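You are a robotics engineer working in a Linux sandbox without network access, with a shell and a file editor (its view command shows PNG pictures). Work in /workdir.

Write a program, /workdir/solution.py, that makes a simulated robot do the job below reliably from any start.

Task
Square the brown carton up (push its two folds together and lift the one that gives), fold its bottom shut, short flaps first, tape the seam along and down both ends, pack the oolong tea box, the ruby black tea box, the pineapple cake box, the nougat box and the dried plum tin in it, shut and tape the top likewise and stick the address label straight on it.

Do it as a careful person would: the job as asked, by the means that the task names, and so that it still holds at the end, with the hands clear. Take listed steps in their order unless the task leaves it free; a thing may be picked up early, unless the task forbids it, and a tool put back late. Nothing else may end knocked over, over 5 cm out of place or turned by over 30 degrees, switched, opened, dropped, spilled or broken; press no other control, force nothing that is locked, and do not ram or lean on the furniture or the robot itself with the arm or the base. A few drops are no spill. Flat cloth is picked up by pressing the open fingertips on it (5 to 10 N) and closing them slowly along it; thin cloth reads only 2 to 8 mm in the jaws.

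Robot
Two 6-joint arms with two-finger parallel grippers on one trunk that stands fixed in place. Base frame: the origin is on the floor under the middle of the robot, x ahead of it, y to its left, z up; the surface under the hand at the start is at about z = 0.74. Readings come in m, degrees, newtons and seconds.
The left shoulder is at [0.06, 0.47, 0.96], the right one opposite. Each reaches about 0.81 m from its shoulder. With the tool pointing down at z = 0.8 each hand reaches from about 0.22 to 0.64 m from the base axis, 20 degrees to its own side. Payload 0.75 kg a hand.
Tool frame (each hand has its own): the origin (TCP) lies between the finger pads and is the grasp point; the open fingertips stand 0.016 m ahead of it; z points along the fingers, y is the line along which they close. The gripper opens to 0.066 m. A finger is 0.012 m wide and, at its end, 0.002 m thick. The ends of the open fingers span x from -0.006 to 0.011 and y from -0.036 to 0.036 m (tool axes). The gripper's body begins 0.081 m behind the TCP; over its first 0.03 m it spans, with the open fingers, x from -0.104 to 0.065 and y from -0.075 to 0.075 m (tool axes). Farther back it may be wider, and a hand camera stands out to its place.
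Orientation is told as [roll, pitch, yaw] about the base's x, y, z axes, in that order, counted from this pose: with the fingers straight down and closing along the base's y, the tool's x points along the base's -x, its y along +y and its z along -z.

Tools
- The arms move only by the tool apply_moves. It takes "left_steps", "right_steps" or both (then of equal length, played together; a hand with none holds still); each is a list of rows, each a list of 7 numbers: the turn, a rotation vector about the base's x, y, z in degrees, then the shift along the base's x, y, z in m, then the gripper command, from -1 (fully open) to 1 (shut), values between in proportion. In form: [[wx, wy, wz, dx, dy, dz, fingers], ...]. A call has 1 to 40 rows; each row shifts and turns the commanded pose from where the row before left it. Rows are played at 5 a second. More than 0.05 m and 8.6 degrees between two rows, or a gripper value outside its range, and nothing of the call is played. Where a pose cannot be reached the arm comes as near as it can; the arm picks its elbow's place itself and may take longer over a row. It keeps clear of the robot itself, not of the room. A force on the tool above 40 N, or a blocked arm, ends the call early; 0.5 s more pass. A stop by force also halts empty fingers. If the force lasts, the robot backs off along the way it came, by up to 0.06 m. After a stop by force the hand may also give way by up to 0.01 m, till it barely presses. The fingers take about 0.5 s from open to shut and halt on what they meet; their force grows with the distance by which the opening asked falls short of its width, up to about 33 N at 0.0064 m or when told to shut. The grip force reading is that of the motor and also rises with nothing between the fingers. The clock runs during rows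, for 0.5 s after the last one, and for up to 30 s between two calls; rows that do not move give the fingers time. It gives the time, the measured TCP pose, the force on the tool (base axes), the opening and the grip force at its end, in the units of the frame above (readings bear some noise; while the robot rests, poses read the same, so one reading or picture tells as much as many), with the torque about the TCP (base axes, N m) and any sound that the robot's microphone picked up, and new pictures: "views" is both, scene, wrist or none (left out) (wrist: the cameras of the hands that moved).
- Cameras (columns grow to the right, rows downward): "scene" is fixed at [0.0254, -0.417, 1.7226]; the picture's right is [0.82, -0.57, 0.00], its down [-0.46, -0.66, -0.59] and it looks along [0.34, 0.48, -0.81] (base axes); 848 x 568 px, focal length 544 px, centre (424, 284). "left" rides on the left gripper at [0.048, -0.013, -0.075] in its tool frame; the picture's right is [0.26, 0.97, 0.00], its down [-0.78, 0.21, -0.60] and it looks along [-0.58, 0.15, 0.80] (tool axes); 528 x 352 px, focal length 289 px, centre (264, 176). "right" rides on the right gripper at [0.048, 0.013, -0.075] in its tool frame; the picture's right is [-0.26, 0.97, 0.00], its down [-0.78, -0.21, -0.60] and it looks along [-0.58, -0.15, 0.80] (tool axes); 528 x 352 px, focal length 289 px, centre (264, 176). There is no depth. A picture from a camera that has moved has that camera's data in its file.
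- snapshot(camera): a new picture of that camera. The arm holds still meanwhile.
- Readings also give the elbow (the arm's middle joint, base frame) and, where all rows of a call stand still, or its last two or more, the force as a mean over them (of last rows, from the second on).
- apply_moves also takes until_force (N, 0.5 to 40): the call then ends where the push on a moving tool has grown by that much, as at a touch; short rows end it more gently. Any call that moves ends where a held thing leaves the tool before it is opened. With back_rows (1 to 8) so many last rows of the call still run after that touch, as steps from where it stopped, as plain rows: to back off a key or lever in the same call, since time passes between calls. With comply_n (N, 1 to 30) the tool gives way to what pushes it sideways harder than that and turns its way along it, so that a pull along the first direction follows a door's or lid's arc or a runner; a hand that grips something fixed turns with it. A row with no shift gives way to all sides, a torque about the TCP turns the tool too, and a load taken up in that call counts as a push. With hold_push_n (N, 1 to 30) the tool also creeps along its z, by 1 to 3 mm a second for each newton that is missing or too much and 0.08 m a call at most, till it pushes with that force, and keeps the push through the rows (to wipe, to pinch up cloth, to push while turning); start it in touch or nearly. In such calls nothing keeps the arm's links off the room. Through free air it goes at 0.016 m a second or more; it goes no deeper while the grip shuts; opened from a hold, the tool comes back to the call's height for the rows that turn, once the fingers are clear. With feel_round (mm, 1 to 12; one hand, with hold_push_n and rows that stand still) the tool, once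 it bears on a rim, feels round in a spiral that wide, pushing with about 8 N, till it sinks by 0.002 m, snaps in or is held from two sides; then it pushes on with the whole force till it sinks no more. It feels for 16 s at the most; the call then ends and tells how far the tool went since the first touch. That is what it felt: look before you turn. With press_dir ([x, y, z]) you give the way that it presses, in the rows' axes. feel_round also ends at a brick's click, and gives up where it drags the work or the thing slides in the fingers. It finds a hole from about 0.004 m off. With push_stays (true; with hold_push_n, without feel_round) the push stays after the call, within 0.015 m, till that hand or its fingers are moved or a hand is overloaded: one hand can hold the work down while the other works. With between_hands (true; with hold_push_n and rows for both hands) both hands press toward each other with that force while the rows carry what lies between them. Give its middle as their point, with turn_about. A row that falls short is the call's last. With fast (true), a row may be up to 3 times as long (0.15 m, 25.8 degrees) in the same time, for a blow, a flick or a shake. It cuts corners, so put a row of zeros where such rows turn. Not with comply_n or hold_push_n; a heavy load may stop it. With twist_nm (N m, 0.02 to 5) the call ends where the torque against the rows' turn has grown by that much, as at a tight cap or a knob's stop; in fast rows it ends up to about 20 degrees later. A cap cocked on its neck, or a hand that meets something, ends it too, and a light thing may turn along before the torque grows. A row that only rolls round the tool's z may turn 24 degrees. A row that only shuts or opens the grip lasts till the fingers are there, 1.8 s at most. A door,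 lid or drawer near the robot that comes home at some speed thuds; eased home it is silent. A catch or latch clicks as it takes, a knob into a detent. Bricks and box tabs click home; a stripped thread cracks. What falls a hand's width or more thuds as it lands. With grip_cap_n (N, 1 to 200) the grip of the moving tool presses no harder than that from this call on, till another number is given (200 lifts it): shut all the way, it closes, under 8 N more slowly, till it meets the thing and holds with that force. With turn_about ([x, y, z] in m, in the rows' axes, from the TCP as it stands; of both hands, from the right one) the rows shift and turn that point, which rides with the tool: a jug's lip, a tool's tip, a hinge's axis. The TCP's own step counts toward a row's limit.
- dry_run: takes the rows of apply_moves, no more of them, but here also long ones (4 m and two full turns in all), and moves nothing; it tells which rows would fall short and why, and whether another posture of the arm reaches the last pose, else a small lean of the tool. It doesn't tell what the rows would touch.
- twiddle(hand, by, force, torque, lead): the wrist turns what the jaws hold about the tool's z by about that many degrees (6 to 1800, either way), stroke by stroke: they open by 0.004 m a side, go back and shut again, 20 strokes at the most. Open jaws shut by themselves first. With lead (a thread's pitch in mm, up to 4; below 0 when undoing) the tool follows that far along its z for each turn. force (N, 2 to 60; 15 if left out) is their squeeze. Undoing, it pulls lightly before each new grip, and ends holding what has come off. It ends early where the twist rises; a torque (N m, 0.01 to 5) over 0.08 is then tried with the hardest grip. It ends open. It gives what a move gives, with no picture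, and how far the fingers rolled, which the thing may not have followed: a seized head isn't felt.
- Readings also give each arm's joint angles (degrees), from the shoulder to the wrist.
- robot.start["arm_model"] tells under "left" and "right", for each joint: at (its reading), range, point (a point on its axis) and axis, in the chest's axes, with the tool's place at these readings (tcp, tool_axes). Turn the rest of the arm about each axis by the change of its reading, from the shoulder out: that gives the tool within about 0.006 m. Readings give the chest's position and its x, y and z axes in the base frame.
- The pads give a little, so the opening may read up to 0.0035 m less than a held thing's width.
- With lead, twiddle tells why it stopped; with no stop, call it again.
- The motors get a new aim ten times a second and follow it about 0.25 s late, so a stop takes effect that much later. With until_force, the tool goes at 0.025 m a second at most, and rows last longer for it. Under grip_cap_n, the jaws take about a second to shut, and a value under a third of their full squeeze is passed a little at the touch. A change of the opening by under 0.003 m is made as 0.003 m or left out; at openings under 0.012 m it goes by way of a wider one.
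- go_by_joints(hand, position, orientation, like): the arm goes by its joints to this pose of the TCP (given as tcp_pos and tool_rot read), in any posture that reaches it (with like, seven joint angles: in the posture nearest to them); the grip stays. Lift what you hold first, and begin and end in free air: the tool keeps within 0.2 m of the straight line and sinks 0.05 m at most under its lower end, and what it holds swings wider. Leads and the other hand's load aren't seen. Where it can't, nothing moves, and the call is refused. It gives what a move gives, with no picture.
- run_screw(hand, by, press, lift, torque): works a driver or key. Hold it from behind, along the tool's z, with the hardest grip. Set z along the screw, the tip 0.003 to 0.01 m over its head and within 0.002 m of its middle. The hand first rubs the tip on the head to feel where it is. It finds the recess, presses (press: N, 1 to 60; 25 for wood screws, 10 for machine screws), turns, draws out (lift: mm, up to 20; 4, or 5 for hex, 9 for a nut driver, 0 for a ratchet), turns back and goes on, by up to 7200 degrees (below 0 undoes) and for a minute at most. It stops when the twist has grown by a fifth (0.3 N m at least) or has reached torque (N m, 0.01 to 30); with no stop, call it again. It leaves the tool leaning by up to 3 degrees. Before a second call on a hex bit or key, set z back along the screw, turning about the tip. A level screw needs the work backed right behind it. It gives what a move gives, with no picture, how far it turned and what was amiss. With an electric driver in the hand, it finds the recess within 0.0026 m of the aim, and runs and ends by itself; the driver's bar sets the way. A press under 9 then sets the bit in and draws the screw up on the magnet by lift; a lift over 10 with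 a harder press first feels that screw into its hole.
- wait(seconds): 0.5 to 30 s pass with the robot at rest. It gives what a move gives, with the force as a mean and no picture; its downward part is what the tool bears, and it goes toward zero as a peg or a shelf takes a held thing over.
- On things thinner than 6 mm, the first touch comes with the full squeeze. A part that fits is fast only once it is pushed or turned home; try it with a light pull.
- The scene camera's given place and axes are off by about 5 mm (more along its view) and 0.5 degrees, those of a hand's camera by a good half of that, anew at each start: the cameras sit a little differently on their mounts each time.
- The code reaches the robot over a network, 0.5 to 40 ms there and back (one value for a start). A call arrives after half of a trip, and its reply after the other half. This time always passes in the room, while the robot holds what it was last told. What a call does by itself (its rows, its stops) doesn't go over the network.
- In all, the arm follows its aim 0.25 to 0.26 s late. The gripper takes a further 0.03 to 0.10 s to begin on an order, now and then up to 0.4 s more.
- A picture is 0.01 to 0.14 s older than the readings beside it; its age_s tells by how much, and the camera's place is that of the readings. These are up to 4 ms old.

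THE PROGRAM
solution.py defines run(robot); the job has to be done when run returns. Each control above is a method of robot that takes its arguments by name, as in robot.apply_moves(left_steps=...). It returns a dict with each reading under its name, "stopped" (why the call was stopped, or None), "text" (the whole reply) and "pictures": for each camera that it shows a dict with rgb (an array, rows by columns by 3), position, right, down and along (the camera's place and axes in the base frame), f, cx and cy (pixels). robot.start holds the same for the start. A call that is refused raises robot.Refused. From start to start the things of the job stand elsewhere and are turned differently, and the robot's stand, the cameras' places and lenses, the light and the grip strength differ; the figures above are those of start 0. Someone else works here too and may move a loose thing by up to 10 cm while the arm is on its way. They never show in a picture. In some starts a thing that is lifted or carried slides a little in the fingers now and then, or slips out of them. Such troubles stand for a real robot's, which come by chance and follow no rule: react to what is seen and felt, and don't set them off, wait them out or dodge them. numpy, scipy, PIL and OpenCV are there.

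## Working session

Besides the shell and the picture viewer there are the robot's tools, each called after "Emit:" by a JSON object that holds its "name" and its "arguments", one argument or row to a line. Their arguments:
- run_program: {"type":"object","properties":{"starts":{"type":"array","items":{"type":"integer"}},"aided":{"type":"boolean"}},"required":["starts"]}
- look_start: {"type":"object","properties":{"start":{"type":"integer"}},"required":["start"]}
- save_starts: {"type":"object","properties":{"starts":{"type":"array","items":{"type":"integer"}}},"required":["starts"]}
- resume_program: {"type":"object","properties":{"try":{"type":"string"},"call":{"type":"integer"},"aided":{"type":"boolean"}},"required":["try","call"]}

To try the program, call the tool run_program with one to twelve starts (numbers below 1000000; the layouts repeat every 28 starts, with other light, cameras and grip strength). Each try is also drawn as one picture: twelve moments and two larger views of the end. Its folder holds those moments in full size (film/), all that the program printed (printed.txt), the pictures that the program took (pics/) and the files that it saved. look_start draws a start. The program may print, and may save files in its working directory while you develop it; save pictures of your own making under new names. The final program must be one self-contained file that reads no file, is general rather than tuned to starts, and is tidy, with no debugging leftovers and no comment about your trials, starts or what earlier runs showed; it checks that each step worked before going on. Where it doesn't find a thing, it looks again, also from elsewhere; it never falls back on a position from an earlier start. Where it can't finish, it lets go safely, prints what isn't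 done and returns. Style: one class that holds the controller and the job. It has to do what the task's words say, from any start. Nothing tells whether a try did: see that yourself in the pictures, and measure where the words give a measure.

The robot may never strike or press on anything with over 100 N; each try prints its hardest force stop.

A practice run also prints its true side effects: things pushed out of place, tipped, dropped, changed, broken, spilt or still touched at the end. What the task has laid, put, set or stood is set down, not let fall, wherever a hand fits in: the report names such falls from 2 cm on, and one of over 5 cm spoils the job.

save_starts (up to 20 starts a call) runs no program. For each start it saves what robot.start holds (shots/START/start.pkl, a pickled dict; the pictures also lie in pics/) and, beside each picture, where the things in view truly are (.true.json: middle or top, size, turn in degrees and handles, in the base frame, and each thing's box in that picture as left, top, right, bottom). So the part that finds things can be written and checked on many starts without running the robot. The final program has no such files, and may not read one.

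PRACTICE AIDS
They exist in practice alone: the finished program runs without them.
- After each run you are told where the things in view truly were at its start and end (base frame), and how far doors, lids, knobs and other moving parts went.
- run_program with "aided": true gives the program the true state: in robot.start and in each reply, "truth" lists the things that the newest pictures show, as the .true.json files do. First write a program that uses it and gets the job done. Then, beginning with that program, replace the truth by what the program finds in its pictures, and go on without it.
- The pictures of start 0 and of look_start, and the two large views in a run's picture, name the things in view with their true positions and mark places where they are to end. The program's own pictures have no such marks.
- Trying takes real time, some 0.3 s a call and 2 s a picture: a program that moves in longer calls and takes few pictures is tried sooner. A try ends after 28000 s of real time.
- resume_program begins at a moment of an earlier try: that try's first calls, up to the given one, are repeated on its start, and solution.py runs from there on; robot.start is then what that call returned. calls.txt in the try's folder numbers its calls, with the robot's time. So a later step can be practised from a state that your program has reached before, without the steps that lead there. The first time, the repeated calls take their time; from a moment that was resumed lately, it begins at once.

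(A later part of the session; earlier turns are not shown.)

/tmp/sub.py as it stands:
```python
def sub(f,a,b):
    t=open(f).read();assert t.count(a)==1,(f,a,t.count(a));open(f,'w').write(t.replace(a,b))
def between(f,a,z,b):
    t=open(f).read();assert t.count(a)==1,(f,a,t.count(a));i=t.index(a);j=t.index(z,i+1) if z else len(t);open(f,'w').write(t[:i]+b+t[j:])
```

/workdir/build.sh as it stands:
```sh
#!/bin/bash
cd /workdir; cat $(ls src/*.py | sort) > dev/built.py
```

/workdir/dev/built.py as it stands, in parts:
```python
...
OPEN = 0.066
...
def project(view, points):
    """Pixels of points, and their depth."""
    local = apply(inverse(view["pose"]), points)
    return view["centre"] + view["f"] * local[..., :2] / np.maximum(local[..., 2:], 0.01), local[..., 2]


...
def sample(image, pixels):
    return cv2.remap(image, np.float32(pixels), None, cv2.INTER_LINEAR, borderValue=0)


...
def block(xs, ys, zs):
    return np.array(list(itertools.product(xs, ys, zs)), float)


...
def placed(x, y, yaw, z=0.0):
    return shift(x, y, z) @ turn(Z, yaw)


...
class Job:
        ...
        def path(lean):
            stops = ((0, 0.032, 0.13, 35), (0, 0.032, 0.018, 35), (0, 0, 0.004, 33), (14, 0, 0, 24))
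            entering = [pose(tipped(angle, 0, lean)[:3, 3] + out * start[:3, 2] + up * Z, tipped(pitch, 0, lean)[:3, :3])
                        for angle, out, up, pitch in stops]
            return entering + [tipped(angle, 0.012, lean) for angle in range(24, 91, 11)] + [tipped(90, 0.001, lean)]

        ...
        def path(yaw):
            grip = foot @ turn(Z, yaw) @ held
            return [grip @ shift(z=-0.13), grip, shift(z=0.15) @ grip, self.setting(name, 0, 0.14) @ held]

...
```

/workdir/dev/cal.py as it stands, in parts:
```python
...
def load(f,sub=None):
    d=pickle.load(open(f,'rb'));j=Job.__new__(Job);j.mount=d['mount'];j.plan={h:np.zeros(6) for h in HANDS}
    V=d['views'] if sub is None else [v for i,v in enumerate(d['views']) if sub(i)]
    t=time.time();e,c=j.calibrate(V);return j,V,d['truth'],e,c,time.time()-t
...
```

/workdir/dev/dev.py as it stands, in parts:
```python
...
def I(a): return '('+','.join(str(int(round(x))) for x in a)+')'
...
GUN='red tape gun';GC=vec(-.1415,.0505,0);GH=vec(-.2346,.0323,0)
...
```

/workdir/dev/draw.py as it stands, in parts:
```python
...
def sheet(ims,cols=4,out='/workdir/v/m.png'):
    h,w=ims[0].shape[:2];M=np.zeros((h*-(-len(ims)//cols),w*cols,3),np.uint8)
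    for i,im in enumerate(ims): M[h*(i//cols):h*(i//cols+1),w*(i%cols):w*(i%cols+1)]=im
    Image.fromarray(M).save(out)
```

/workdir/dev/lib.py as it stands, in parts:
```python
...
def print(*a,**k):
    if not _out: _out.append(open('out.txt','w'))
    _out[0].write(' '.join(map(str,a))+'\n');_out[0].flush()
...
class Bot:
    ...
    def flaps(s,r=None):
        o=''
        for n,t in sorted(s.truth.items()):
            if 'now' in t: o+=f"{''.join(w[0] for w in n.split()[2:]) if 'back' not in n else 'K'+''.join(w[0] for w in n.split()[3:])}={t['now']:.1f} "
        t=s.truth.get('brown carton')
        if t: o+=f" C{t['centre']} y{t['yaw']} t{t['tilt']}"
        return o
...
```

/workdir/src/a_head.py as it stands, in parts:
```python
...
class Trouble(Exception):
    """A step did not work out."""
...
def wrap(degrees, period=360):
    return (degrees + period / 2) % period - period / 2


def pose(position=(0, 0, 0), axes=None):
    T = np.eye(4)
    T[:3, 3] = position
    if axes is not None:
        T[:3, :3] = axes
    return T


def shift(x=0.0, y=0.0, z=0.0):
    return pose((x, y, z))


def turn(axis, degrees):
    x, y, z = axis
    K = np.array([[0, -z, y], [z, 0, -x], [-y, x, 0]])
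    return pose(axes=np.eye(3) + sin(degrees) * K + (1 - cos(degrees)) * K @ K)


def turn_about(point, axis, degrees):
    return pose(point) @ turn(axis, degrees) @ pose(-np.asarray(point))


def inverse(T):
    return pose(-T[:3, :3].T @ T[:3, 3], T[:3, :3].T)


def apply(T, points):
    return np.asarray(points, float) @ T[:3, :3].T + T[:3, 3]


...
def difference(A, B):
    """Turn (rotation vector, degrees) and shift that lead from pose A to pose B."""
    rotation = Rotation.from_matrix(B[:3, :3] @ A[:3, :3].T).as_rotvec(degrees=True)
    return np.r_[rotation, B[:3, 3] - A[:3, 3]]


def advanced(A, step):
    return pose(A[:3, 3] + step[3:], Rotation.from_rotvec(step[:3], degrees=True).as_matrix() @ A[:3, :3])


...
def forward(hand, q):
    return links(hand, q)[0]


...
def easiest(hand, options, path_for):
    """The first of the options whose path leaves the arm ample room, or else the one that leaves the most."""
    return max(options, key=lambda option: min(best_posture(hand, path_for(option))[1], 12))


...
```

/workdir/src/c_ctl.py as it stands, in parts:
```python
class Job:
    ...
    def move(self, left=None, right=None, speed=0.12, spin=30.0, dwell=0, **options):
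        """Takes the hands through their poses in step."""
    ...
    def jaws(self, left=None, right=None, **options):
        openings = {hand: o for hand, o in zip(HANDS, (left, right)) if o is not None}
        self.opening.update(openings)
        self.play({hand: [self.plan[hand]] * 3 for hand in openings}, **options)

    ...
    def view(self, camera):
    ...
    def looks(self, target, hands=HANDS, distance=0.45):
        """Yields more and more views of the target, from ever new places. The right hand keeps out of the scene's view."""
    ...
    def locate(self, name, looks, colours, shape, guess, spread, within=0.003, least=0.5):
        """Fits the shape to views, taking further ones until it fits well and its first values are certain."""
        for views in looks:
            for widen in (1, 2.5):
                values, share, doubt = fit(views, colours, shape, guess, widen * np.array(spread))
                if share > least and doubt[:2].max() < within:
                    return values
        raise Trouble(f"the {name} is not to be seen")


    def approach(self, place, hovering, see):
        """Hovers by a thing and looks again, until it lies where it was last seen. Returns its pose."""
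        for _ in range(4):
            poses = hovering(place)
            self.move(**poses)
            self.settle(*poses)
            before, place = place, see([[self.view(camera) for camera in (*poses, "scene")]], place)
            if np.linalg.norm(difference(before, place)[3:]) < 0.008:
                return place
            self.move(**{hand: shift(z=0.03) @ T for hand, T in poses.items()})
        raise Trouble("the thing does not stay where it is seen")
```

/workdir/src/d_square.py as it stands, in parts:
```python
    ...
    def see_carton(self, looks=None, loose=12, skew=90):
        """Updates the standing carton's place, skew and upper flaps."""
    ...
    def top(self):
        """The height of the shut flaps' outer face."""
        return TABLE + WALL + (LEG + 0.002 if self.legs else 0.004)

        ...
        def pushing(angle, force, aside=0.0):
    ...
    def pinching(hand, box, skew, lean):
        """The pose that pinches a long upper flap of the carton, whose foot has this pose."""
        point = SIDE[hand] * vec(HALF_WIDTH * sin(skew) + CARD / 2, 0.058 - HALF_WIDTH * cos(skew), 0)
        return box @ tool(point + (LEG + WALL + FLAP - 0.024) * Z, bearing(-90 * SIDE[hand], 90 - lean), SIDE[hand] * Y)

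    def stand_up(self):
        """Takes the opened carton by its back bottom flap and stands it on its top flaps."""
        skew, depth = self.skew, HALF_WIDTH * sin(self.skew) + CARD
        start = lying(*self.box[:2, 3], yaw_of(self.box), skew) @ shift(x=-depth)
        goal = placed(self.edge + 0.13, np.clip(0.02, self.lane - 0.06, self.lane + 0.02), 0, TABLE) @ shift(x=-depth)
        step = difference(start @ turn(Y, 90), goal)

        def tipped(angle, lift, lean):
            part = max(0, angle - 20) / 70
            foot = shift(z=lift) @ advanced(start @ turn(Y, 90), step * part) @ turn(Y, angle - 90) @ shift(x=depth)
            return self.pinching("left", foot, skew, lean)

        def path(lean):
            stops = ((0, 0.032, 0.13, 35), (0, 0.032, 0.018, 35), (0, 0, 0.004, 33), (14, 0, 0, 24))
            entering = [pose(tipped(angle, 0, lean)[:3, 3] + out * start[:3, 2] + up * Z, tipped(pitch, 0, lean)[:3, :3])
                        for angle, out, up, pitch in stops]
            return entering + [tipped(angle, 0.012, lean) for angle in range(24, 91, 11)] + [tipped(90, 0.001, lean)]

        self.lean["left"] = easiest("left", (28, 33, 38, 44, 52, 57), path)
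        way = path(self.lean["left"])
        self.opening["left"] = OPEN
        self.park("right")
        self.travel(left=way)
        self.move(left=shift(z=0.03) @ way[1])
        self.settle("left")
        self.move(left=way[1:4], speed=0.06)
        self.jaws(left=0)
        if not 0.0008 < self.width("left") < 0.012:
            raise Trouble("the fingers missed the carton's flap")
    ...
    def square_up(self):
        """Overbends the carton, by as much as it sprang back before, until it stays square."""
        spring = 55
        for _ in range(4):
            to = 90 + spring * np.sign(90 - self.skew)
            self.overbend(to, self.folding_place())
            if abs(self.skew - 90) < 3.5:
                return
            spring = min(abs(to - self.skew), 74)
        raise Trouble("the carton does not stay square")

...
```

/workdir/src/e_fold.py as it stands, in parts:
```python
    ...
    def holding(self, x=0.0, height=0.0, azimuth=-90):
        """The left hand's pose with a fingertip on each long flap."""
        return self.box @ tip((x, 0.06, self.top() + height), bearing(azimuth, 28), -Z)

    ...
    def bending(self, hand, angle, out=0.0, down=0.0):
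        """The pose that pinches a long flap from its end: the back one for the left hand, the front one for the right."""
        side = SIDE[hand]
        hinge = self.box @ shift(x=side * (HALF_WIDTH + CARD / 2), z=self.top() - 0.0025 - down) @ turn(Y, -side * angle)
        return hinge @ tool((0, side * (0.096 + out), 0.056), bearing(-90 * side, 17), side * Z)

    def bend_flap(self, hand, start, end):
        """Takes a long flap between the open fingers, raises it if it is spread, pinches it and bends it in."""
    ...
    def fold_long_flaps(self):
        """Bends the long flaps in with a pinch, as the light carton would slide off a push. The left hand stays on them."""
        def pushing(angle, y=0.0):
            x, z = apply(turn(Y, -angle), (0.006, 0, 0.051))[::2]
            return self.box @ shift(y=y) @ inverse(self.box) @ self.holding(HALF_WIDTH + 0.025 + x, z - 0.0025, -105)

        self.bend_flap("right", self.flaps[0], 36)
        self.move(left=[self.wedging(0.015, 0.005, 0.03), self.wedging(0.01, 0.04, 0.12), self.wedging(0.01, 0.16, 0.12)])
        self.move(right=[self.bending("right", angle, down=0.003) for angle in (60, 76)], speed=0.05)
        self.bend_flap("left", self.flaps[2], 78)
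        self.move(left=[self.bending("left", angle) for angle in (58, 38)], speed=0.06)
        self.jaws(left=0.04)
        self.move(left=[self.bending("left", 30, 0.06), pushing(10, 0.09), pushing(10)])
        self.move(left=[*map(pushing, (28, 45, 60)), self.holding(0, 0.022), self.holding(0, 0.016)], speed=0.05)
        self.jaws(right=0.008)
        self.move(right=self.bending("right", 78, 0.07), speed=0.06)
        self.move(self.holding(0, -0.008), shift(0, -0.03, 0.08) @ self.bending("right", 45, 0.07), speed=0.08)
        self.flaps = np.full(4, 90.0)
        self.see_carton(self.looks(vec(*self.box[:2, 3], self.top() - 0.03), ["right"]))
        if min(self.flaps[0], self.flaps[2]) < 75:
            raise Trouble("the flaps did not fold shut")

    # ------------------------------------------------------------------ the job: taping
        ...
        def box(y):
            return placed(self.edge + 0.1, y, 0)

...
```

```bash
cd /workdir && cat dev/dev.py | sed -n 1,108p; cat dev/vf.py dev/draw.py dev/calls.py; tail -60 runs/093_start2/out.txt | cut -c1-260
```

```text
import sys,os,pickle,time
sys.path.insert(0,'/workdir/dev')
from built import *
from PIL import Image
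np.set_printoptions(precision=4,suppress=True,linewidth=200)
_out=[]
def log(*a):
    if not _out: _out.append(open('out.txt','w'))
    _out[0].write(' '.join(map(str,a))+'\n');_out[0].flush()
def I(a): return '('+','.join(str(int(round(x))) for x in a)+')'
FAKE=bool(os.environ.get('FAKE'))
GUN='red tape gun';GC=vec(-.1415,.0505,0);GH=vec(-.2346,.0323,0)
class Dev(Job):
    def __init__(s,robot,state=None):
        s.n=0;s.k=0;s.truth={};s.say=None;s.verbose=True
        super().__init__(robot)
        if state:
            d=pickle.load(open(state if state[0]=='/' else f'/workdir/runs/{state}.pkl','rb'));s.__dict__.update(d['job']);s.k=0;s.recs=[]
        s.lg=open('log.txt','w');s.note(robot.start)
    def note(s,r):
        if r.get('truth'): s.truth={**s.truth,**{t['name']:t for t in r['truth']}};s.fresh={t['name'] for t in r['truth']}
    def save(s,name):
        j={k:v for k,v in s.__dict__.items() if k not in('robot','lg','reading','told')}
        pickle.dump(dict(job=j,n=s.n,r={k:v for k,v in s.reading.items() if k!='pictures'},truth=s.truth),open(f'st_{name}.pkl','wb'));log('SAVED',name,'call',s.n)
    def call(s,name,**kw):
        r=super().call(name,**kw);s.n+=1;s.note(r)
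        s.lg.write(f'--- {s.n} {name} { {k:v for k,v in kw.items() if "steps" not in k} }\n{r["text"]}\n');s.lg.flush()
        ex=[l for l in r['text'].split('\n') if 'stopped' in l or 'out of reach' in l or 'sound' in l or 'heard' in l]
        if ex: log(f'  [{s.n}] !!',' | '.join(ex).replace("the force on the tool changed by as much as was asked; the commanded pose now lies on the row's line, as far along as the tool got",'TOUCH')[:220])
        return r
    def rec(s):
        for h in HANDS:
            q=s.joints(h)-s.zero[h];c=follow(h,q,[s.sent[h]])[0][0];T,ax,pt=links(h,q)
            s.__dict__.setdefault('recs',[]).append((h,q,c,np.cross(ax,T[:3,3]-pt)@s.reading[h+'_force']+ax@s.reading[h+'_wrist_torque']))
    def st(s,tag='',hands=HANDS):
        o=f'[{s.n}] {s.reading["time_s"]:.0f}s {tag} '
        for h in hands:
            d=difference(s.aim(h),s.where(h));o+=f"{h[0]}:{I(s.where(h)[:3,3]*1000)} "+(f"q{I(s.plan[h])} m{follow(h,s.plan[h],[s.aim(h)])[1]:.0f} " if FAKE else f"e{I(d[3:]*1000)} r{I(d[:3])} F{I(s.reading[h+'_force'])} w{s.width(h)*1000:.0f} ")
        log(o)
    def go(s,tag=None,**kw):
        r=s.move(**kw);s.rec()
        if tag is not None: s.st(tag,[h for h in HANDS if kw.get(h) is not None])
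        return r
    def pic(s,cam,name=''):
        r=s.call('snapshot',camera=cam);p=r['pictures'][cam];s.k+=1;name=f'p{s.k:02d}_{name}_{cam}'
        Image.fromarray(p['rgb']).save(name+'.png')
        pickle.dump(dict(pic=p,r={k:v for k,v in s.reading.items() if k!='pictures'},truth=r.get('truth'),zero=s.zero),open(name+'.pkl','wb'))
        return p
    def see(s,tag='',pic=False,cam='scene'):
        s.pic(cam) if pic else s.call('snapshot',camera=cam)
        if FAKE: return
        o='';old=s.__dict__.setdefault('told',{})
        for n,t in sorted(s.truth.items()):
            if n not in s.fresh or n==GUN or 'inside' in n: continue
            if 'now' in t:
                if abs(t['now']-old.get(n,90 if 'wall' in n else 0))>1.5: o+=f"{''.join(w[0] for w in n.replace('back','K').split()[2:])}={t['now']:.0f} ";old[n]=t['now']
            elif 'centre' in t:
                v=vec(*t['centre'],t['yaw']/1000,t.get('tilt',0)/1000)
                if n not in old and n!='brown carton': old[n]=v
                if np.abs(v-old.get(n,0)).max()>.0015: o+=f"{n.split()[-2] if 'box' in n else n.split()[-1]}{I(v*1000)} ";old[n]=v
        o+=s.gunsay() if getattr(s,'armed',0) else ''
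        if o: log('     ',tag,o)
    def truebox(s):
        """frame at the table under the standing carton's middle; x toward its back wall"""
        t=s.truth['brown carton'];B=turn(Z,t['yaw']+90);c=vec(*t['centre'])+.0768*B[:3,0]
        return shift(c[0],c[1],0)@B
    def gunpose(s,h='right'):
        t=s.truth[GUN];c=vec(*t['centre']);hd=vec(*t['handles'][0]);T=s.where(h)
        G0=(T@s.gin)[:3,:3] if getattr(s,'gin',None) is not None else np.column_stack([T[:3,2],T[:3,1],-T[:3,0]])
        vr=lambda w:Rotation.from_rotvec(w,degrees=True).as_matrix()
        def f(w):
            G=vr(w)@G0;e=wrap(np.degrees(np.arctan2(G[1,0],G[0,0]))-t['yaw'])
            return np.r_[(G@(GC-GH)-(c-hd))/.0005,(np.degrees(np.arccos(np.clip(G[2,2],-1,1)))-t['tilt'])/.4,e*np.hypot(G[0,0],G[1,0])/.4*(abs(G[2,0])<.9),w/8]
        G=vr(least_squares(f,np.zeros(3)).x)@G0;G=pose((c-G@GC+hd-G@GH)/2,G);s.gin=inverse(T)@G
        return G
    def gunsay(s):
        if FAKE or GUN not in s.fresh: return 'no gun'
        G=s.gunpose();Gi=s.gin;B=getattr(s,'B',np.eye(4));t=s.truth['brown carton']
        if abs(t.get('tilt',90)-90)<5: B=turn(Z,wrap(t['yaw']+90,180));B=shift(*(vec(*t['centre'])+.0768*B[:3,0]*(1 if getattr(s,'legs',1) else -1))[:2],0)@B
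        L=inverse(B)@G
        return f"GUN {I(L[:3,3]*1000)} phi={np.degrees(np.arctan2(-L[2,0],L[1,0])):.0f} bank={np.degrees(np.arcsin(L[2,2])):.0f} skew={np.degrees(np.arcsin(-L[1,2])):.0f} | b={np.degrees(np.arctan2(-Gi[0,0],Gi[2,0])):.0f} p={np.degrees(np.arcsin(Gi[1,0])):.1f} in{I(Gi[:3,3]*1000)}"
    def reach(s,h,goal,then=(),tag='reach'):
        qs,room=follow(h,s.plan[h],subdivide(s.aim(h),[goal,*then]))
        if room>5 and min(abs(q[4]) for q in qs[:len(subdivide(s.aim(h),[goal]))])>10: return s.go(tag,**{h:goal})
        q=max(postures(h,goal)[0],key=lambda q:follow(h,q,subdivide(goal,[goal,*then]))[1]);s.swing(h,q);s.st(tag+' by joints',[h])
def gunframe(p,phi):
    """gun pose in a carton frame for travel toward -y"""
    return pose(p,np.column_stack([vec(0,cos(phi),-sin(phi)),vec(0,sin(phi),cos(phi)),X]))

def upright(b):
    t=b.truth['brown carton inside'];return shift(*t['top'][:2],0)@turn(Z,wrap(t['yaw']+90,180))

def surveyed(robot):
    """Dev with calibration; runs the survey unless resumed right after it"""
    import glob
    if robot.start['time_s']<1:
        b=Dev(robot);views=b.survey();pickle.dump(dict(views=views,mount=b.mount,truth=b.truth),open('survey.pkl','wb'));b.save('surveyed')
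    else:
        d=find(robot,'surveyed');b=Dev(robot,d+'/st_surveyed');views=pickle.load(open(f'/workdir/runs/{d}/survey.pkl','rb'))['views']
    if not FAKE: b.calibrate(views)
    return b
def find(robot,name='*'):
    import glob
    for f in sorted(glob.glob(f'/workdir/runs/*/st_{name}.pkl'),reverse=True):
        r=pickle.load(open(f,'rb')).get('r')
        if r and abs(r['time_s']-robot.start['time_s'])<1.5 and all(np.allclose(r[h+'_tcp_pos'],robot.start[h+'_tcp_pos'],atol=5e-3) for h in HANDS):
            return f.split('/')[-2] if name!='*' else f[14:-4]
    raise Exception('no saved state')
"""vf.py run fitnumbers... [e] : overlays of saved fits"""
import sys,glob;sys.path.insert(0,'/workdir/dev')
from draw import *
d=sorted(glob.glob(f'/workdir/runs/{sys.argv[1]}*'),key=len)[0];ims=[];ev='e' in sys.argv
for n in [a for a in sys.argv[2:] if a.isdigit()]:
    f=pickle.load(open(f'{d}/fit{int(n):03d}.pkl','rb'));overlay(f['views'],f['parts'],f['colours'] if ev else None,add=ims,w=int(os.environ.get('W',330)),pad=int(os.environ.get('PAD',25)))
sheet(ims,int(os.environ.get('C',4)))
from dev import *
from PIL import ImageDraw
def overlay(views,parts,colours=None,w=350,cols=4,out='/workdir/v/m.png',pad=25,add=None):
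    ims=add if add is not None else []
    for v in views:
        m=silhouette(v,parts)
        if m.sum()<30: continue
        ys,xs=np.nonzero(m);cx,cy=(xs.min()+xs.max())/2,(ys.min()+ys.max())/2;r=max(np.ptp(xs),np.ptp(ys))/2+pad;k=w/(2*r)
        A=np.array([[k,0,(r-cx)*k],[0,k,(r-cy)*k]])
        srcs=[v['rgb']]+([np.uint8(np.dstack([evidence(v,colours)]*3)*100+120)] if colours else [])
        for src in srcs:
            im=cv2.warpAffine(src,A,(w,w),flags=cv2.INTER_CUBIC);px,hs=outlines(v,parts)
            for h in hs: cv2.polylines(im,[np.int32((px[h]@A[:,:2].T+A[:,2])*16)],True,(0,80,255),1,cv2.LINE_AA,4)
            ims.append(im)
    if add is None: sheet(ims,cols,out)
    return ims
def sheet(ims,cols=4,out='/workdir/v/m.png'):
    h,w=ims[0].shape[:2];M=np.zeros((h*-(-len(ims)//cols),w*cols,3),np.uint8)
    for i,im in enumerate(ims): M[h*(i//cols):h*(i//cols+1),w*(i%cols):w*(i%cols+1)]=im
    Image.fromarray(M).save(out)
"""calls.py run first last : compact readings"""
import sys,re
t=open(f'/workdir/runs/{sys.argv[1]}/log.txt').read().split('--- ')[1:]
for c in t:
    n=int(c.split()[0])
    if not int(sys.argv[2])<=n<=int(sys.argv[3]) or 'snapshot' in c[:20]: continue
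    g=lambda k,s=1:'('+','.join(str(round(float(x)*s)) for x in re.search(k+r': \[?(.*?)\]?\n',c).group(1).split(','))+')'
    print(n,g('time_s'),*[f"{h[0]}:{g(h+'_tcp_pos',1000)} r{g(h+'_tool_rot')} F{g(h+'_force')} w{g(h+'_gripper_width',1000)}" for h in sys.argv[4:] or('left','right')],*re.findall('heard:(.*)',c))
SAVED folded call 131
   fit10 scarlet n2 (388,-240,4,-1) q0.67 sd(1,1,0,2)
   fit11 scarlet n2 (388,-242,4,-2) q0.77 sd(1,0,0,1)
   fit12 red n3 (-29,-2,-19,-9) q0.33 sd(0,0,0,1)
       rw=92 
   in hand (111,-39,216)
       GUN (19,-211,966) phi=46 bank=1 skew=3 | b=-27 p=-0.6 in(117,-35,216)
  [155] !! heard: rip
  [156] !! heard: rip
  [157] !! heard: rip
  [158] !! heard: snap
   fit13 card n2 (392,-122,-2,91,92,95,94,90) q0.67 sd(1,1,0,1,3,6,6,6)
       carton(311,-121,866,-92,90) GUN (-18,-202,989) phi=44 bank=2 skew=0 | b=-27 p=-1.1 in(117,-37,216)
   fit14 red n3 (-32,-1,-16,-10) q0.29 sd(0,0,0,0)
       GUN (-1,-202,988) phi=44 bank=1 skew=3 | b=-27 p=-0.9 in(117,-37,216)
   in hand (119,-36,208)
       GUN (1,-202,988) phi=44 bank=1 skew=3 | b=-26 p=-0.9 in(116,-37,216)
  [176] !! heard: rip
  [179] !! heard: rip
  [181] !! heard: snap, rip
  [182] !! heard: rip, rip
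  [183] !! heard: rip, rip, rip
  [198] !! heard: snap
   fit15 card n2 (371,39,-3,92,92,95,92,90) q0.69 sd(0,1,0,1,6,6,4,6)
       carton(291,41,866,-93,90) GUN (41,-222,965) phi=50 bank=4 skew=1 | b=-26 p=-6.7 in(112,-60,214)
   taped [1.   0.85 0.  ]
   fit16 red n3 (-26,-6,-27,-7) q0.23 sd(1,0,1,1)
       GUN (15,-224,963) phi=51 bank=4 skew=4 | b=-26 p=-6.5 in(110,-59,215)
   in hand (103,-58,225)
       GUN (15,-224,963) phi=51 bank=4 skew=4 | b=-26 p=-6.5 in(110,-59,215)
  [215] !! heard: rip
  [216] !! heard: rip
  [217] !! heard: snap
  [225] !! heard: rip
  [226] !! heard: rip, rip
  [227] !! heard: rip
  [228] !! heard: snap
   fit17 card n2 (369,33,-3,92,92,95,92,90) q0.66 sd(0,1,0,1,6,6,5,6)
       carton(289,34,866,-93,90) GUN (33,-188,1000) phi=40 bank=1 skew=0 | b=-23 p=-1.5 in(102,-39,223)
   taped [1.   0.85 0.  ]
   fit18 red n3 (-23,-3,-42,-7) q0.27 sd(1,0,1,1)
       GUN (8,-199,999) phi=41 bank=1 skew=3 | b=-23 p=-1.9 in(101,-40,224)
   in hand (97,-47,246)
       GUN (8,-199,998) phi=41 bank=1 skew=3 | b=-23 p=-1.9 in(101,-40,224)
  [253] !! heard: rip
  [254] !! heard: rip
  [255] !! heard: rip
  [256] !! heard: snap
   fit19 card n2 (372,24,-2,92,92,95,91,90) q0.75 sd(0,1,0,1,6,6,4,6)
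       carton(292,26,866,-93,90) GUN (18,-204,1000) phi=44 bank=-0 skew=-2 | b=-23 p=-2.8 in(100,-44,224)
   taped [1.   0.85 0.  ]
   fit20 red n3 (-16,-4,-43,-3) q0.28 sd(1,0,1,1)
       GUN (-6,-218,1002) phi=44 bank=-1 skew=1 | b=-23 p=-2.5 in(101,-43,224)
   in hand (70,-50,255)
       GUN (-6,-218,1002) phi=44 bank=-1 skew=1 | b=-23 p=-2.5 in(101,-43,224)
   fit21 card n2 (371,18,-3,92,92,95,92,90) q0.69 sd(0,1,0,1,6,6,5,6)
       carton(292,19,866,-93,90) GUN (-12,-190,1007) phi=42 bank=-5 skew=-8 | b=-23 p=-1.4 in(102,-38,226)
   taped [1.   0.85 0.  ]
FAILED taped Trouble('the tape does not cover the seam and both ends') line [1243]
       GUN (-12,-190,1007) phi=42 bank=-5 skew=-8 | b=-23 p=-1.4 in(102,-38,226)
```

```bash
cd /workdir && cat > /tmp/top.py <<'E'
import sys;sys.path.insert(0,'/workdir/dev')
from draw import *
ims=[]
for d,n in (('091_start9',7),('093_start2',9),('093_start1',12),('093_start9',9),('093_start24',10)):
    f=pickle.load(open(f'/workdir/runs/{d}/fit{n:03d}.pkl','rb'));p=f['p'];B=placed(*p[:3],0.9185)
    v=[v for v in f['views'] if v['camera']=='right'][0]
    xs,ys=np.meshgrid(np.linspace(.11,-.11,220),np.linspace(.15,-.15,300),indexing='ij')
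    im=sample(v['rgb'],project(v,apply(B,np.dstack([xs,ys,0*xs])))[0]);ims.append(im)
    ims.append(cv2.resize(v['rgb'],(300,220)))
    print(d,np.round(p,3),v['pose'][:3,3])
sheet(ims,4)
E
python3 /tmp/top.py
```

```text
091_start9 [ 0.404  0.033  4.454 94.983 85.347 90.241 92.836 89.75 ] [ 0.3638 -0.2765  1.2433]
093_start2 [ 0.388  0.035  1.973 95.029 90.636 94.798 93.855 89.775] [ 0.3602 -0.213   1.2578]
093_start1 [ 0.364  0.029  8.386 92.359 89.096 86.829 78.756 91.336] [ 0.35   -0.2178  1.2558]
093_start9 [ 0.397  0.03   9.426 90.617 92.756 89.837 82.697 82.39 ] [ 0.3664 -0.2732  1.243 ]
093_start24 [ 0.382  0.024 10.584 90.94  88.54  90.016 71.757 90.437] [ 0.3592 -0.2225  1.2526]
```

View /workdir/v/m.png

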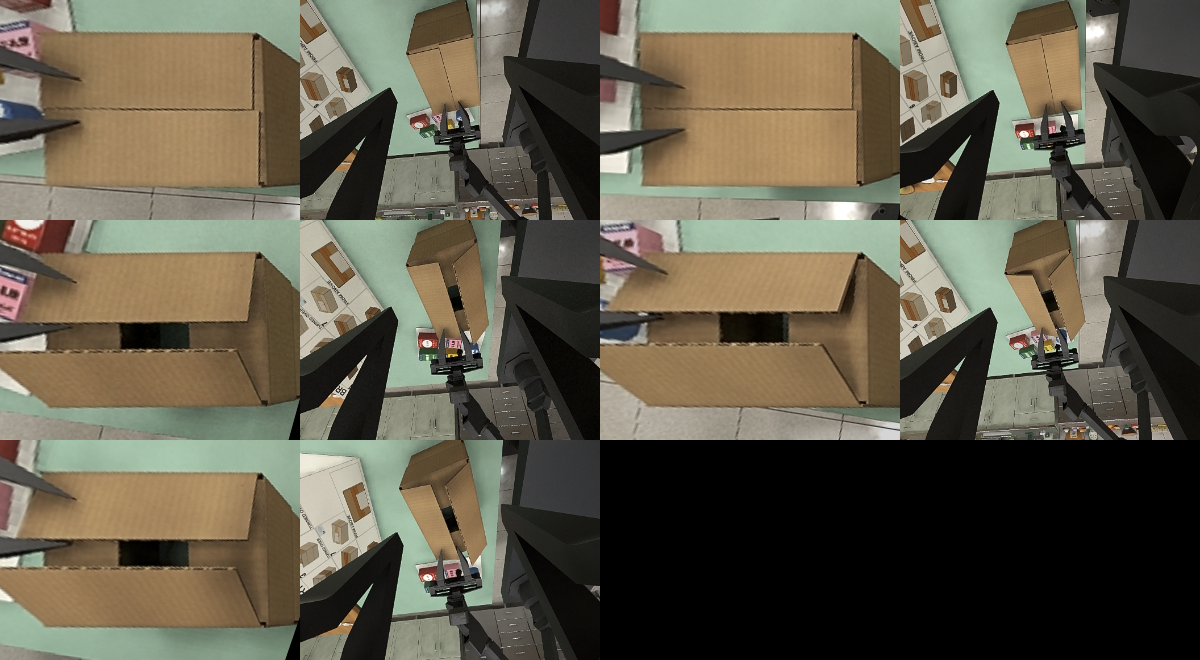

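```bash
cd /workdir && python3 - <<'E'
import sys;sys.path.insert(0,'dev')
from sub import *
sub('src/c_ctl.py','''                values, share, doubt = fit(views, colours, shape, guess, widen * np.array(spread))
''','''                values, share, doubt = max((fit(views, colours, shape, guess, widen * np.array(spread), search)
                                            for search in (False, True)), key=lambda found: found[1])
''')
sub('src/d_square.py','''        point = SIDE[hand] * vec(HALF_WIDTH * sin(skew) + CARD / 2, 0.058 - HALF_WIDTH * cos(skew), 0)
''','''        along = np.interp(lean, (28, 57), (0.058, 0.035)) - HALF_WIDTH * cos(skew)
        point = SIDE[hand] * vec(HALF_WIDTH * sin(skew) + CARD / 2, along, 0)
''')
between('src/d_square.py','''        step = difference(start @ turn(Y, 90), goal)
''','''        way = path(self.lean["left"])
''','''        step = difference(start @ turn(Y, 90), shift(x=-0.03) @ goal)
        upright = turn_about(apply(goal, (2 * depth, 0, LEG + WALL)), Y, 12)

        def tipped(angle, lift, lean):
            part = max(0, angle - 20) / 70
            foot = shift(z=lift) @ advanced(start @ turn(Y, 90), step * part) @ turn(Y, angle - 90) @ shift(x=depth)
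            return self.pinching("left", foot, skew, lean)

        def path(lean):
            stops = ((0, 0.032, 0.13, 35), (0, 0.032, 0.018, 35), (0, 0, 0.004, 33), (14, 0, 0, 24))
            entering = [pose(tipped(angle, 0, lean)[:3, 3] + out * start[:3, 2] + up * Z, tipped(pitch, 0, lean)[:3, :3])
                        for angle, out, up, pitch in stops]
            standing = self.pinching("left", goal @ shift(depth, 0, 0.001), skew, lean)
            return [*entering, *(tipped(angle, 0.008 + angle / 5000, lean) for angle in range(24, 80, 11)),
                    *(shift(x, 0, z) @ upright @ standing for x, z in ((-0.03, 0.02), (-0.015, 0.005))), standing]

        self.lean["left"] = easiest("left", (28, 33, 38, 44, 52), path)
''')
sub('src/d_square.py','''        for _ in range(4):
            to = 90''','''        for within in (3.5, 4.5, 6, 7):
            to = 90''')
sub('src/d_square.py','if abs(self.skew - 90) < 3.5:','if abs(self.skew - 90) < within:')
between('src/e_fold.py','''        def pushing(angle, y=0.0):''','''        self.bend_flap("right", self.flaps[0], 36)''','''        def pushing(angle, y=0.0):
            x, z = HALF_WIDTH + CARD - OPEN / 2 - 0.058 * sin(angle), 0.004 + 0.058 * cos(angle)
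            return self.box @ shift(y=y) @ inverse(self.box) @ self.holding(x, z, -98)

''')
sub('src/e_fold.py','''        self.jaws(left=0.04)
        self.move(left=[self.bending("left", 30, 0.06), pushing(10, 0.09), pushing(10)])
        self.move(left=[*map(pushing, (28, 45, 60)), self.holding(0, 0.022), self.holding(0, 0.016)], speed=0.05)
''','''        self.jaws(left=OPEN)
        self.move(left=[self.bending("left", 30, 0.06), pushing(-5, 0.09), pushing(-5)])
        self.move(left=[*map(pushing, (15, 32, 48)), self.holding(0, 0.028), self.holding(0, 0.016)], speed=0.05)
''')
sub('src/e_fold.py','''        self.see_carton(self.looks(vec(*self.box[:2, 3], self.top() - 0.03), ["right"]))
        if min(self.flaps[0], self.flaps[2]) < 75:
            raise Trouble("the flaps did not fold shut")
''','''        views = next(self.looks(vec(*self.box[:2, 3], self.top() - 0.03), ["right"]))
        self.see_carton([views])
        if self.gaping(views[0]):
            raise Trouble("the flaps did not fold shut")

    def gaping(self, view):
        """Whether the view shows a gap in the middle of the carton's shut face."""
        patch = block(np.linspace(-0.045, 0.045, 45), np.linspace(-0.035, 0.02, 12), (self.top(),))
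        light = np.log(sample(np.float32(view["rgb"]), project(view, apply(self.box, patch))[0][None])[0] + 10)
        return (np.abs(light - np.median(light, 0)).max(1) > 0.4).mean() > 0.11
''')
E
cat dev/sub.py; sed -n '/def stand_up/,/def overbend/p' src/d_square.py; sed -n '/def fold_long/,/def gaping/p' src/e_fold.py
```

```text
def sub(f,a,b):
    t=open(f).read();assert t.count(a)==1,(f,a,t.count(a));open(f,'w').write(t.replace(a,b))
def between(f,a,z,b):
    t=open(f).read();assert t.count(a)==1,(f,a,t.count(a));i=t.index(a);j=t.index(z,i+1) if z else len(t);open(f,'w').write(t[:i]+b+t[j:])
    def stand_up(self):
        """Takes the opened carton by its back bottom flap and stands it on its top flaps."""
        skew, depth = self.skew, HALF_WIDTH * sin(self.skew) + CARD
        start = lying(*self.box[:2, 3], yaw_of(self.box), skew) @ shift(x=-depth)
        goal = placed(self.edge + 0.13, np.clip(0.02, self.lane - 0.06, self.lane + 0.02), 0, TABLE) @ shift(x=-depth)
        step = difference(start @ turn(Y, 90), shift(x=-0.03) @ goal)
        upright = turn_about(apply(goal, (2 * depth, 0, LEG + WALL)), Y, 12)

        def tipped(angle, lift, lean):
            part = max(0, angle - 20) / 70
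            foot = shift(z=lift) @ advanced(start @ turn(Y, 90), step * part) @ turn(Y, angle - 90) @ shift(x=depth)
            return self.pinching("left", foot, skew, lean)

        def path(lean):
            stops = ((0, 0.032, 0.13, 35), (0, 0.032, 0.018, 35), (0, 0, 0.004, 33), (14, 0, 0, 24))
            entering = [pose(tipped(angle, 0, lean)[:3, 3] + out * start[:3, 2] + up * Z, tipped(pitch, 0, lean)[:3, :3])
                        for angle, out, up, pitch in stops]
            standing = self.pinching("left", goal @ shift(depth, 0, 0.001), skew, lean)
            return [*entering, *(tipped(angle, 0.008 + angle / 5000, lean) for angle in range(24, 80, 11)),
                    *(shift(x, 0, z) @ upright @ standing for x, z in ((-0.03, 0.02), (-0.015, 0.005))), standing]

        self.lean["left"] = easiest("left", (28, 33, 38, 44, 52), path)
        way = path(self.lean["left"])
        self.opening["left"] = OPEN
        self.park("right")
        self.travel(left=way)
        self.move(left=shift(z=0.03) @ way[1])
        self.settle("left")
        self.move(left=way[1:4], speed=0.06)
        self.jaws(left=0)
        if not 0.0008 < self.width("left") < 0.012:
            raise Trouble("the fingers missed the carton's flap")
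        self.move(left=way[4:], speed=0.08, spin=22)
        self.box, self.legs, self.flaps = placed(*goal[:2, 3], 0) @ shift(x=depth), True, np.zeros(4)
        self.see_carton(self.looks(apply(self.box, (self.top() - 0.02) * Z), ["right"]), skew=skew + 7)

    def overbend(self, to, place):
    def fold_long_flaps(self):
        """Bends the long flaps in with a pinch, as the light carton would slide off a push. The left hand stays on them."""
        def pushing(angle, y=0.0):
            x, z = HALF_WIDTH + CARD - OPEN / 2 - 0.058 * sin(angle), 0.004 + 0.058 * cos(angle)
            return self.box @ shift(y=y) @ inverse(self.box) @ self.holding(x, z, -98)

        self.bend_flap("right", self.flaps[0], 36)
        self.move(left=[self.wedging(0.015, 0.005, 0.03), self.wedging(0.01, 0.04, 0.12), self.wedging(0.01, 0.16, 0.12)])
        self.move(right=[self.bending("right", angle, down=0.003) for angle in (60, 76)], speed=0.05)
        self.bend_flap("left", self.flaps[2], 78)
        self.move(left=[self.bending("left", angle) for angle in (58, 38)], speed=0.06)
        self.jaws(left=OPEN)
        self.move(left=[self.bending("left", 30, 0.06), pushing(-5, 0.09), pushing(-5)])
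        self.move(left=[*map(pushing, (15, 32, 48)), self.holding(0, 0.028), self.holding(0, 0.016)], speed=0.05)
        self.jaws(right=0.008)
        self.move(right=self.bending("right", 78, 0.07), speed=0.06)
        self.move(self.holding(0, -0.008), shift(0, -0.03, 0.08) @ self.bending("right", 45, 0.07), speed=0.08)
        self.flaps = np.full(4, 90.0)
        views = next(self.looks(vec(*self.box[:2, 3], self.top() - 0.03), ["right"]))
        self.see_carton([views])
        if self.gaping(views[0]):
            raise Trouble("the flaps did not fold shut")

    def gaping(self, view):
```

```bash
cd /workdir && python3 - <<'E'
import sys;sys.path.insert(0,'dev')
from sub import *
sub('src/e_fold.py','''        self.jaws(left=OPEN)
        self.move(left=[self.bending("left", 30, 0.06), pushing(-5, 0.09), pushing(-5)])
''','''        self.jaws(left=0.04)
        self.move(left=self.bending("left", 30, 0.06))
        self.opening["left"] = OPEN
        self.move(left=[pushing(-5, 0.09), pushing(-5)])
''')
E
./build.sh; cat > /tmp/ih.py <<'E'
import sys;sys.path.insert(0,'/workdir/dev')
from draw import *
ims=[]
for d,n in (('093_start2',12),('093_start2',14),('093_start2',18)):
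    f=pickle.load(open(f'/workdir/runs/{d}/fit{n:03d}.pkl','rb'))
    for v in f['views']:
        im=v['rgb'].copy()
        ims.append(cv2.resize(im,(528,352)))
sheet(ims,3)
E
python3 /tmp/ih.py; ls runs | tail -40 | tr '\n' ' '
```

```text
070_start0 071_start0 072_start0 073_start0 074_start0 075_start0 076_start0 077_start0 078_start0 079_start0 080_start0 081_start0 082_start0 083_start0 084_start0 085_start1 085_start16 085_start2 085_start3 085_start5 085_start9 086_start0 087_start0 088_start0 089_start0 090_start0 091_start1 091_start16 091_start2 091_start3 091_start4 091_start9 092_start1 093_start1 093_start16 093_start2 093_start24 093_start4 093_start9 094_start9 
```

View /workdir/v/m.png

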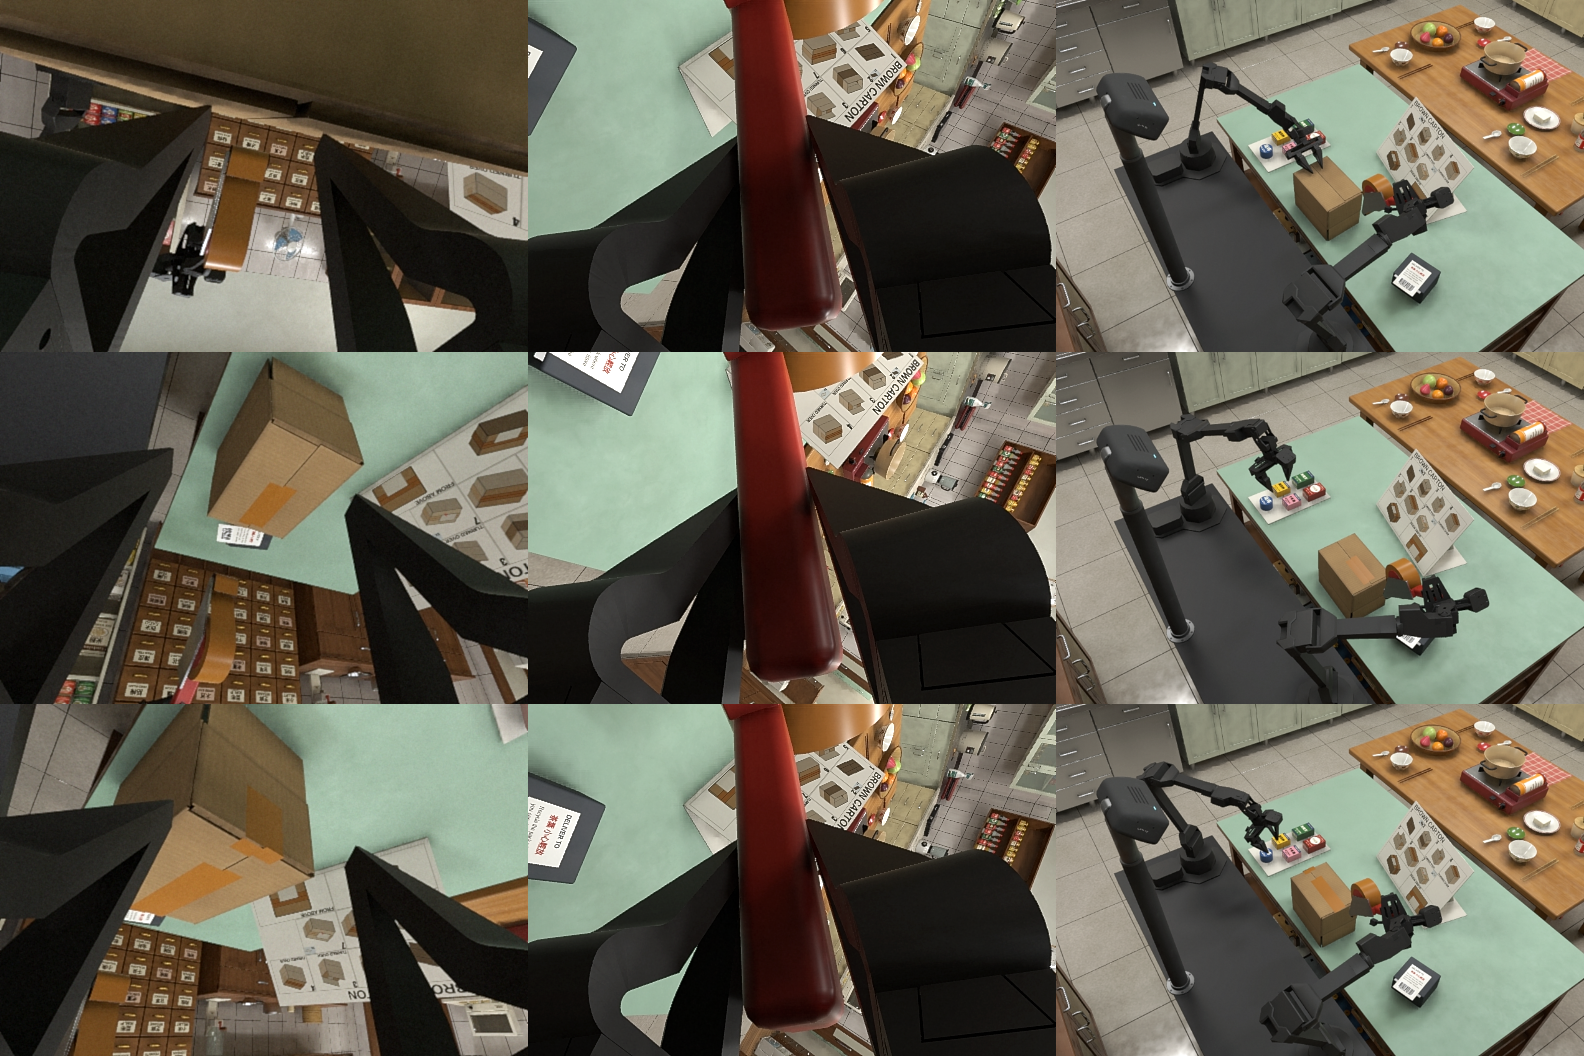

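```bash
cd /workdir && cat > dev/inhand.py <<'E'
import sys,glob;sys.path.insert(0,'/workdir/dev')
from draw import *
def truegun(t,G0):
    c=vec(*t['centre']);hd=vec(*t['handles'][0]);vr=lambda w:Rotation.from_rotvec(w,degrees=True).as_matrix()
    def f(w):
        G=vr(w)@G0;e=wrap(np.degrees(np.arctan2(G[1,0],G[0,0]))-t['yaw'])
        return np.r_[(G@(GC-GH)-(c-hd))/.0005,(np.degrees(np.arccos(np.clip(G[2,2],-1,1)))-t['tilt'])/.4,e*np.hypot(G[0,0],G[1,0])/.4*(abs(G[2,0])<.9),w/8]
    G=vr(least_squares(f,np.zeros(3)).x)@G0;return pose((c-G@GC+hd-G@GH)/2,G)
def held(T,p): return T@turn(Y,-p[0]-90)@turn(Z,p[1])@pose(-GRIP-(p[2],0,p[3]))
def cases(pat='*'):
    for fn in sorted(glob.glob(f'/workdir/runs/{pat}/fit*.pkl')):
        try: f=pickle.load(open(fn,'rb'))
        except Exception: continue
        if len(f.get('colours',()))==2 and len(f['views'])==3 and f.get('truth') and len(f['p'])==4:
            T=forward('right',f['views'][1]['joints']);f['T']=T;f['G']=truegun(f['truth'][GUN],held(T,f['p'])[:3,:3]);f['name']=fn[14:-4];yield f
if __name__=='__main__':
    C=list(cases('0[7-9]*'));pickle.dump(C,open('/tmp/inhand.pkl','wb'))
    for f in C:
        r=least_squares(lambda p:difference(held(f['T'],p),f['G'])*(1,1,1,1000,1000,1000),f['p'])
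        print(f['name'],I(f['p']*(1,1,1000,1000)),'true',I(r.x*(1,1,1000,1000)),'err',I((held(f['T'],f['p'])[:3,3]-f['G'][:3,3])*1000))
E
python3 dev/inhand.py
```

```text
072_start0/fit003 (-27,-2,-10,-15) true (-27,-1,-13,-13) err (0,-5,0)
072_start0/fit005 (-27,-1,-10,-14) true (-27,-1,-13,-15) err (-1,-1,3)
076_start0/fit003 (-25,0,-12,-11) true (-26,-1,-19,-12) err (1,-4,6)
076_start0/fit005 (-26,0,-15,-11) true (-26,-1,-20,-13) err (-2,-1,5)
077_start0/fit004 (-25,0,-12,-10) true (-25,0,-20,-10) err (0,-5,5)
077_start0/fit005 (-33,-1,-12,-13) true (-31,-1,-19,-11) err (-3,-6,5)
078_start0/fit003 (-24,0,-6,-11) true (-25,-1,-12,-12) err (0,-3,6)
078_start0/fit004 (-32,-2,-7,-16) true (-31,-1,-12,-13) err (-1,-7,1)
078_start0/fit006 (-34,-2,-11,-17) true (-32,-1,-16,-15) err (-7,-4,1)
078_start0/fit009 (-32,-4,-10,-15) true (-31,-6,-17,-13) err (-3,2,9)
078_start0/fit012 (-33,-5,-13,-15) true (-32,-6,-20,-13) err (-2,0,8)
079_start0/fit003 (-28,-1,-6,-13) true (-29,-1,-11,-13) err (1,-3,5)
080_start0/fit003 (-33,-2,-14,-20) true (-31,-1,-20,-14) err (-1,-7,1)
080_start0/fit005 (-30,-1,-18,-15) true (-31,-2,-20,-15) err (4,-1,2)
081_start0/fit003 (-35,0,-13,-16) true (-35,-1,-18,-16) err (0,-1,5)
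081_start0/fit005 (-36,0,-13,-18) true (-35,-2,-18,-19) err (-3,0,6)
081_start0/fit008 (-32,-5,-15,-19) true (-32,-6,-21,-16) err (4,1,8)
084_start0/fit003 (-32,0,-20,-5) true (-32,-1,-25,-5) err (0,-1,5)
084_start0/fit005 (-32,0,-23,-5) true (-33,-1,-26,-7) err (1,-1,3)
089_start0/fit024 (-32,-2,-15,-8) true (-30,-1,-18,-2) err (-1,-5,-1)
089_start0/fit026 (-29,0,-17,-2) true (-30,-1,-18,-2) err (3,0,2)
093_start1/fit015 (-30,-1,-2,-5) true (-30,-1,-21,0) err (6,-14,12)
093_start2/fit012 (-29,-2,-19,-9) true (-27,-1,-21,6) err (6,-3,0)
093_start2/fit014 (-32,-1,-16,-10) true (-27,-1,-21,7) err (-5,-3,4)
093_start2/fit016 (-26,-6,-27,-7) true (-26,-6,-22,5) err (12,3,-2)
093_start2/fit018 (-23,-3,-42,-7) true (-23,-2,-22,7) err (14,10,-17)
093_start2/fit020 (-16,-4,-43,-3) true (-23,-3,-22,8) err (41,6,-16)
093_start9/fit012 (-27,-1,-21,-4) true (-26,-1,-20,-2) err (-2,1,0)
```

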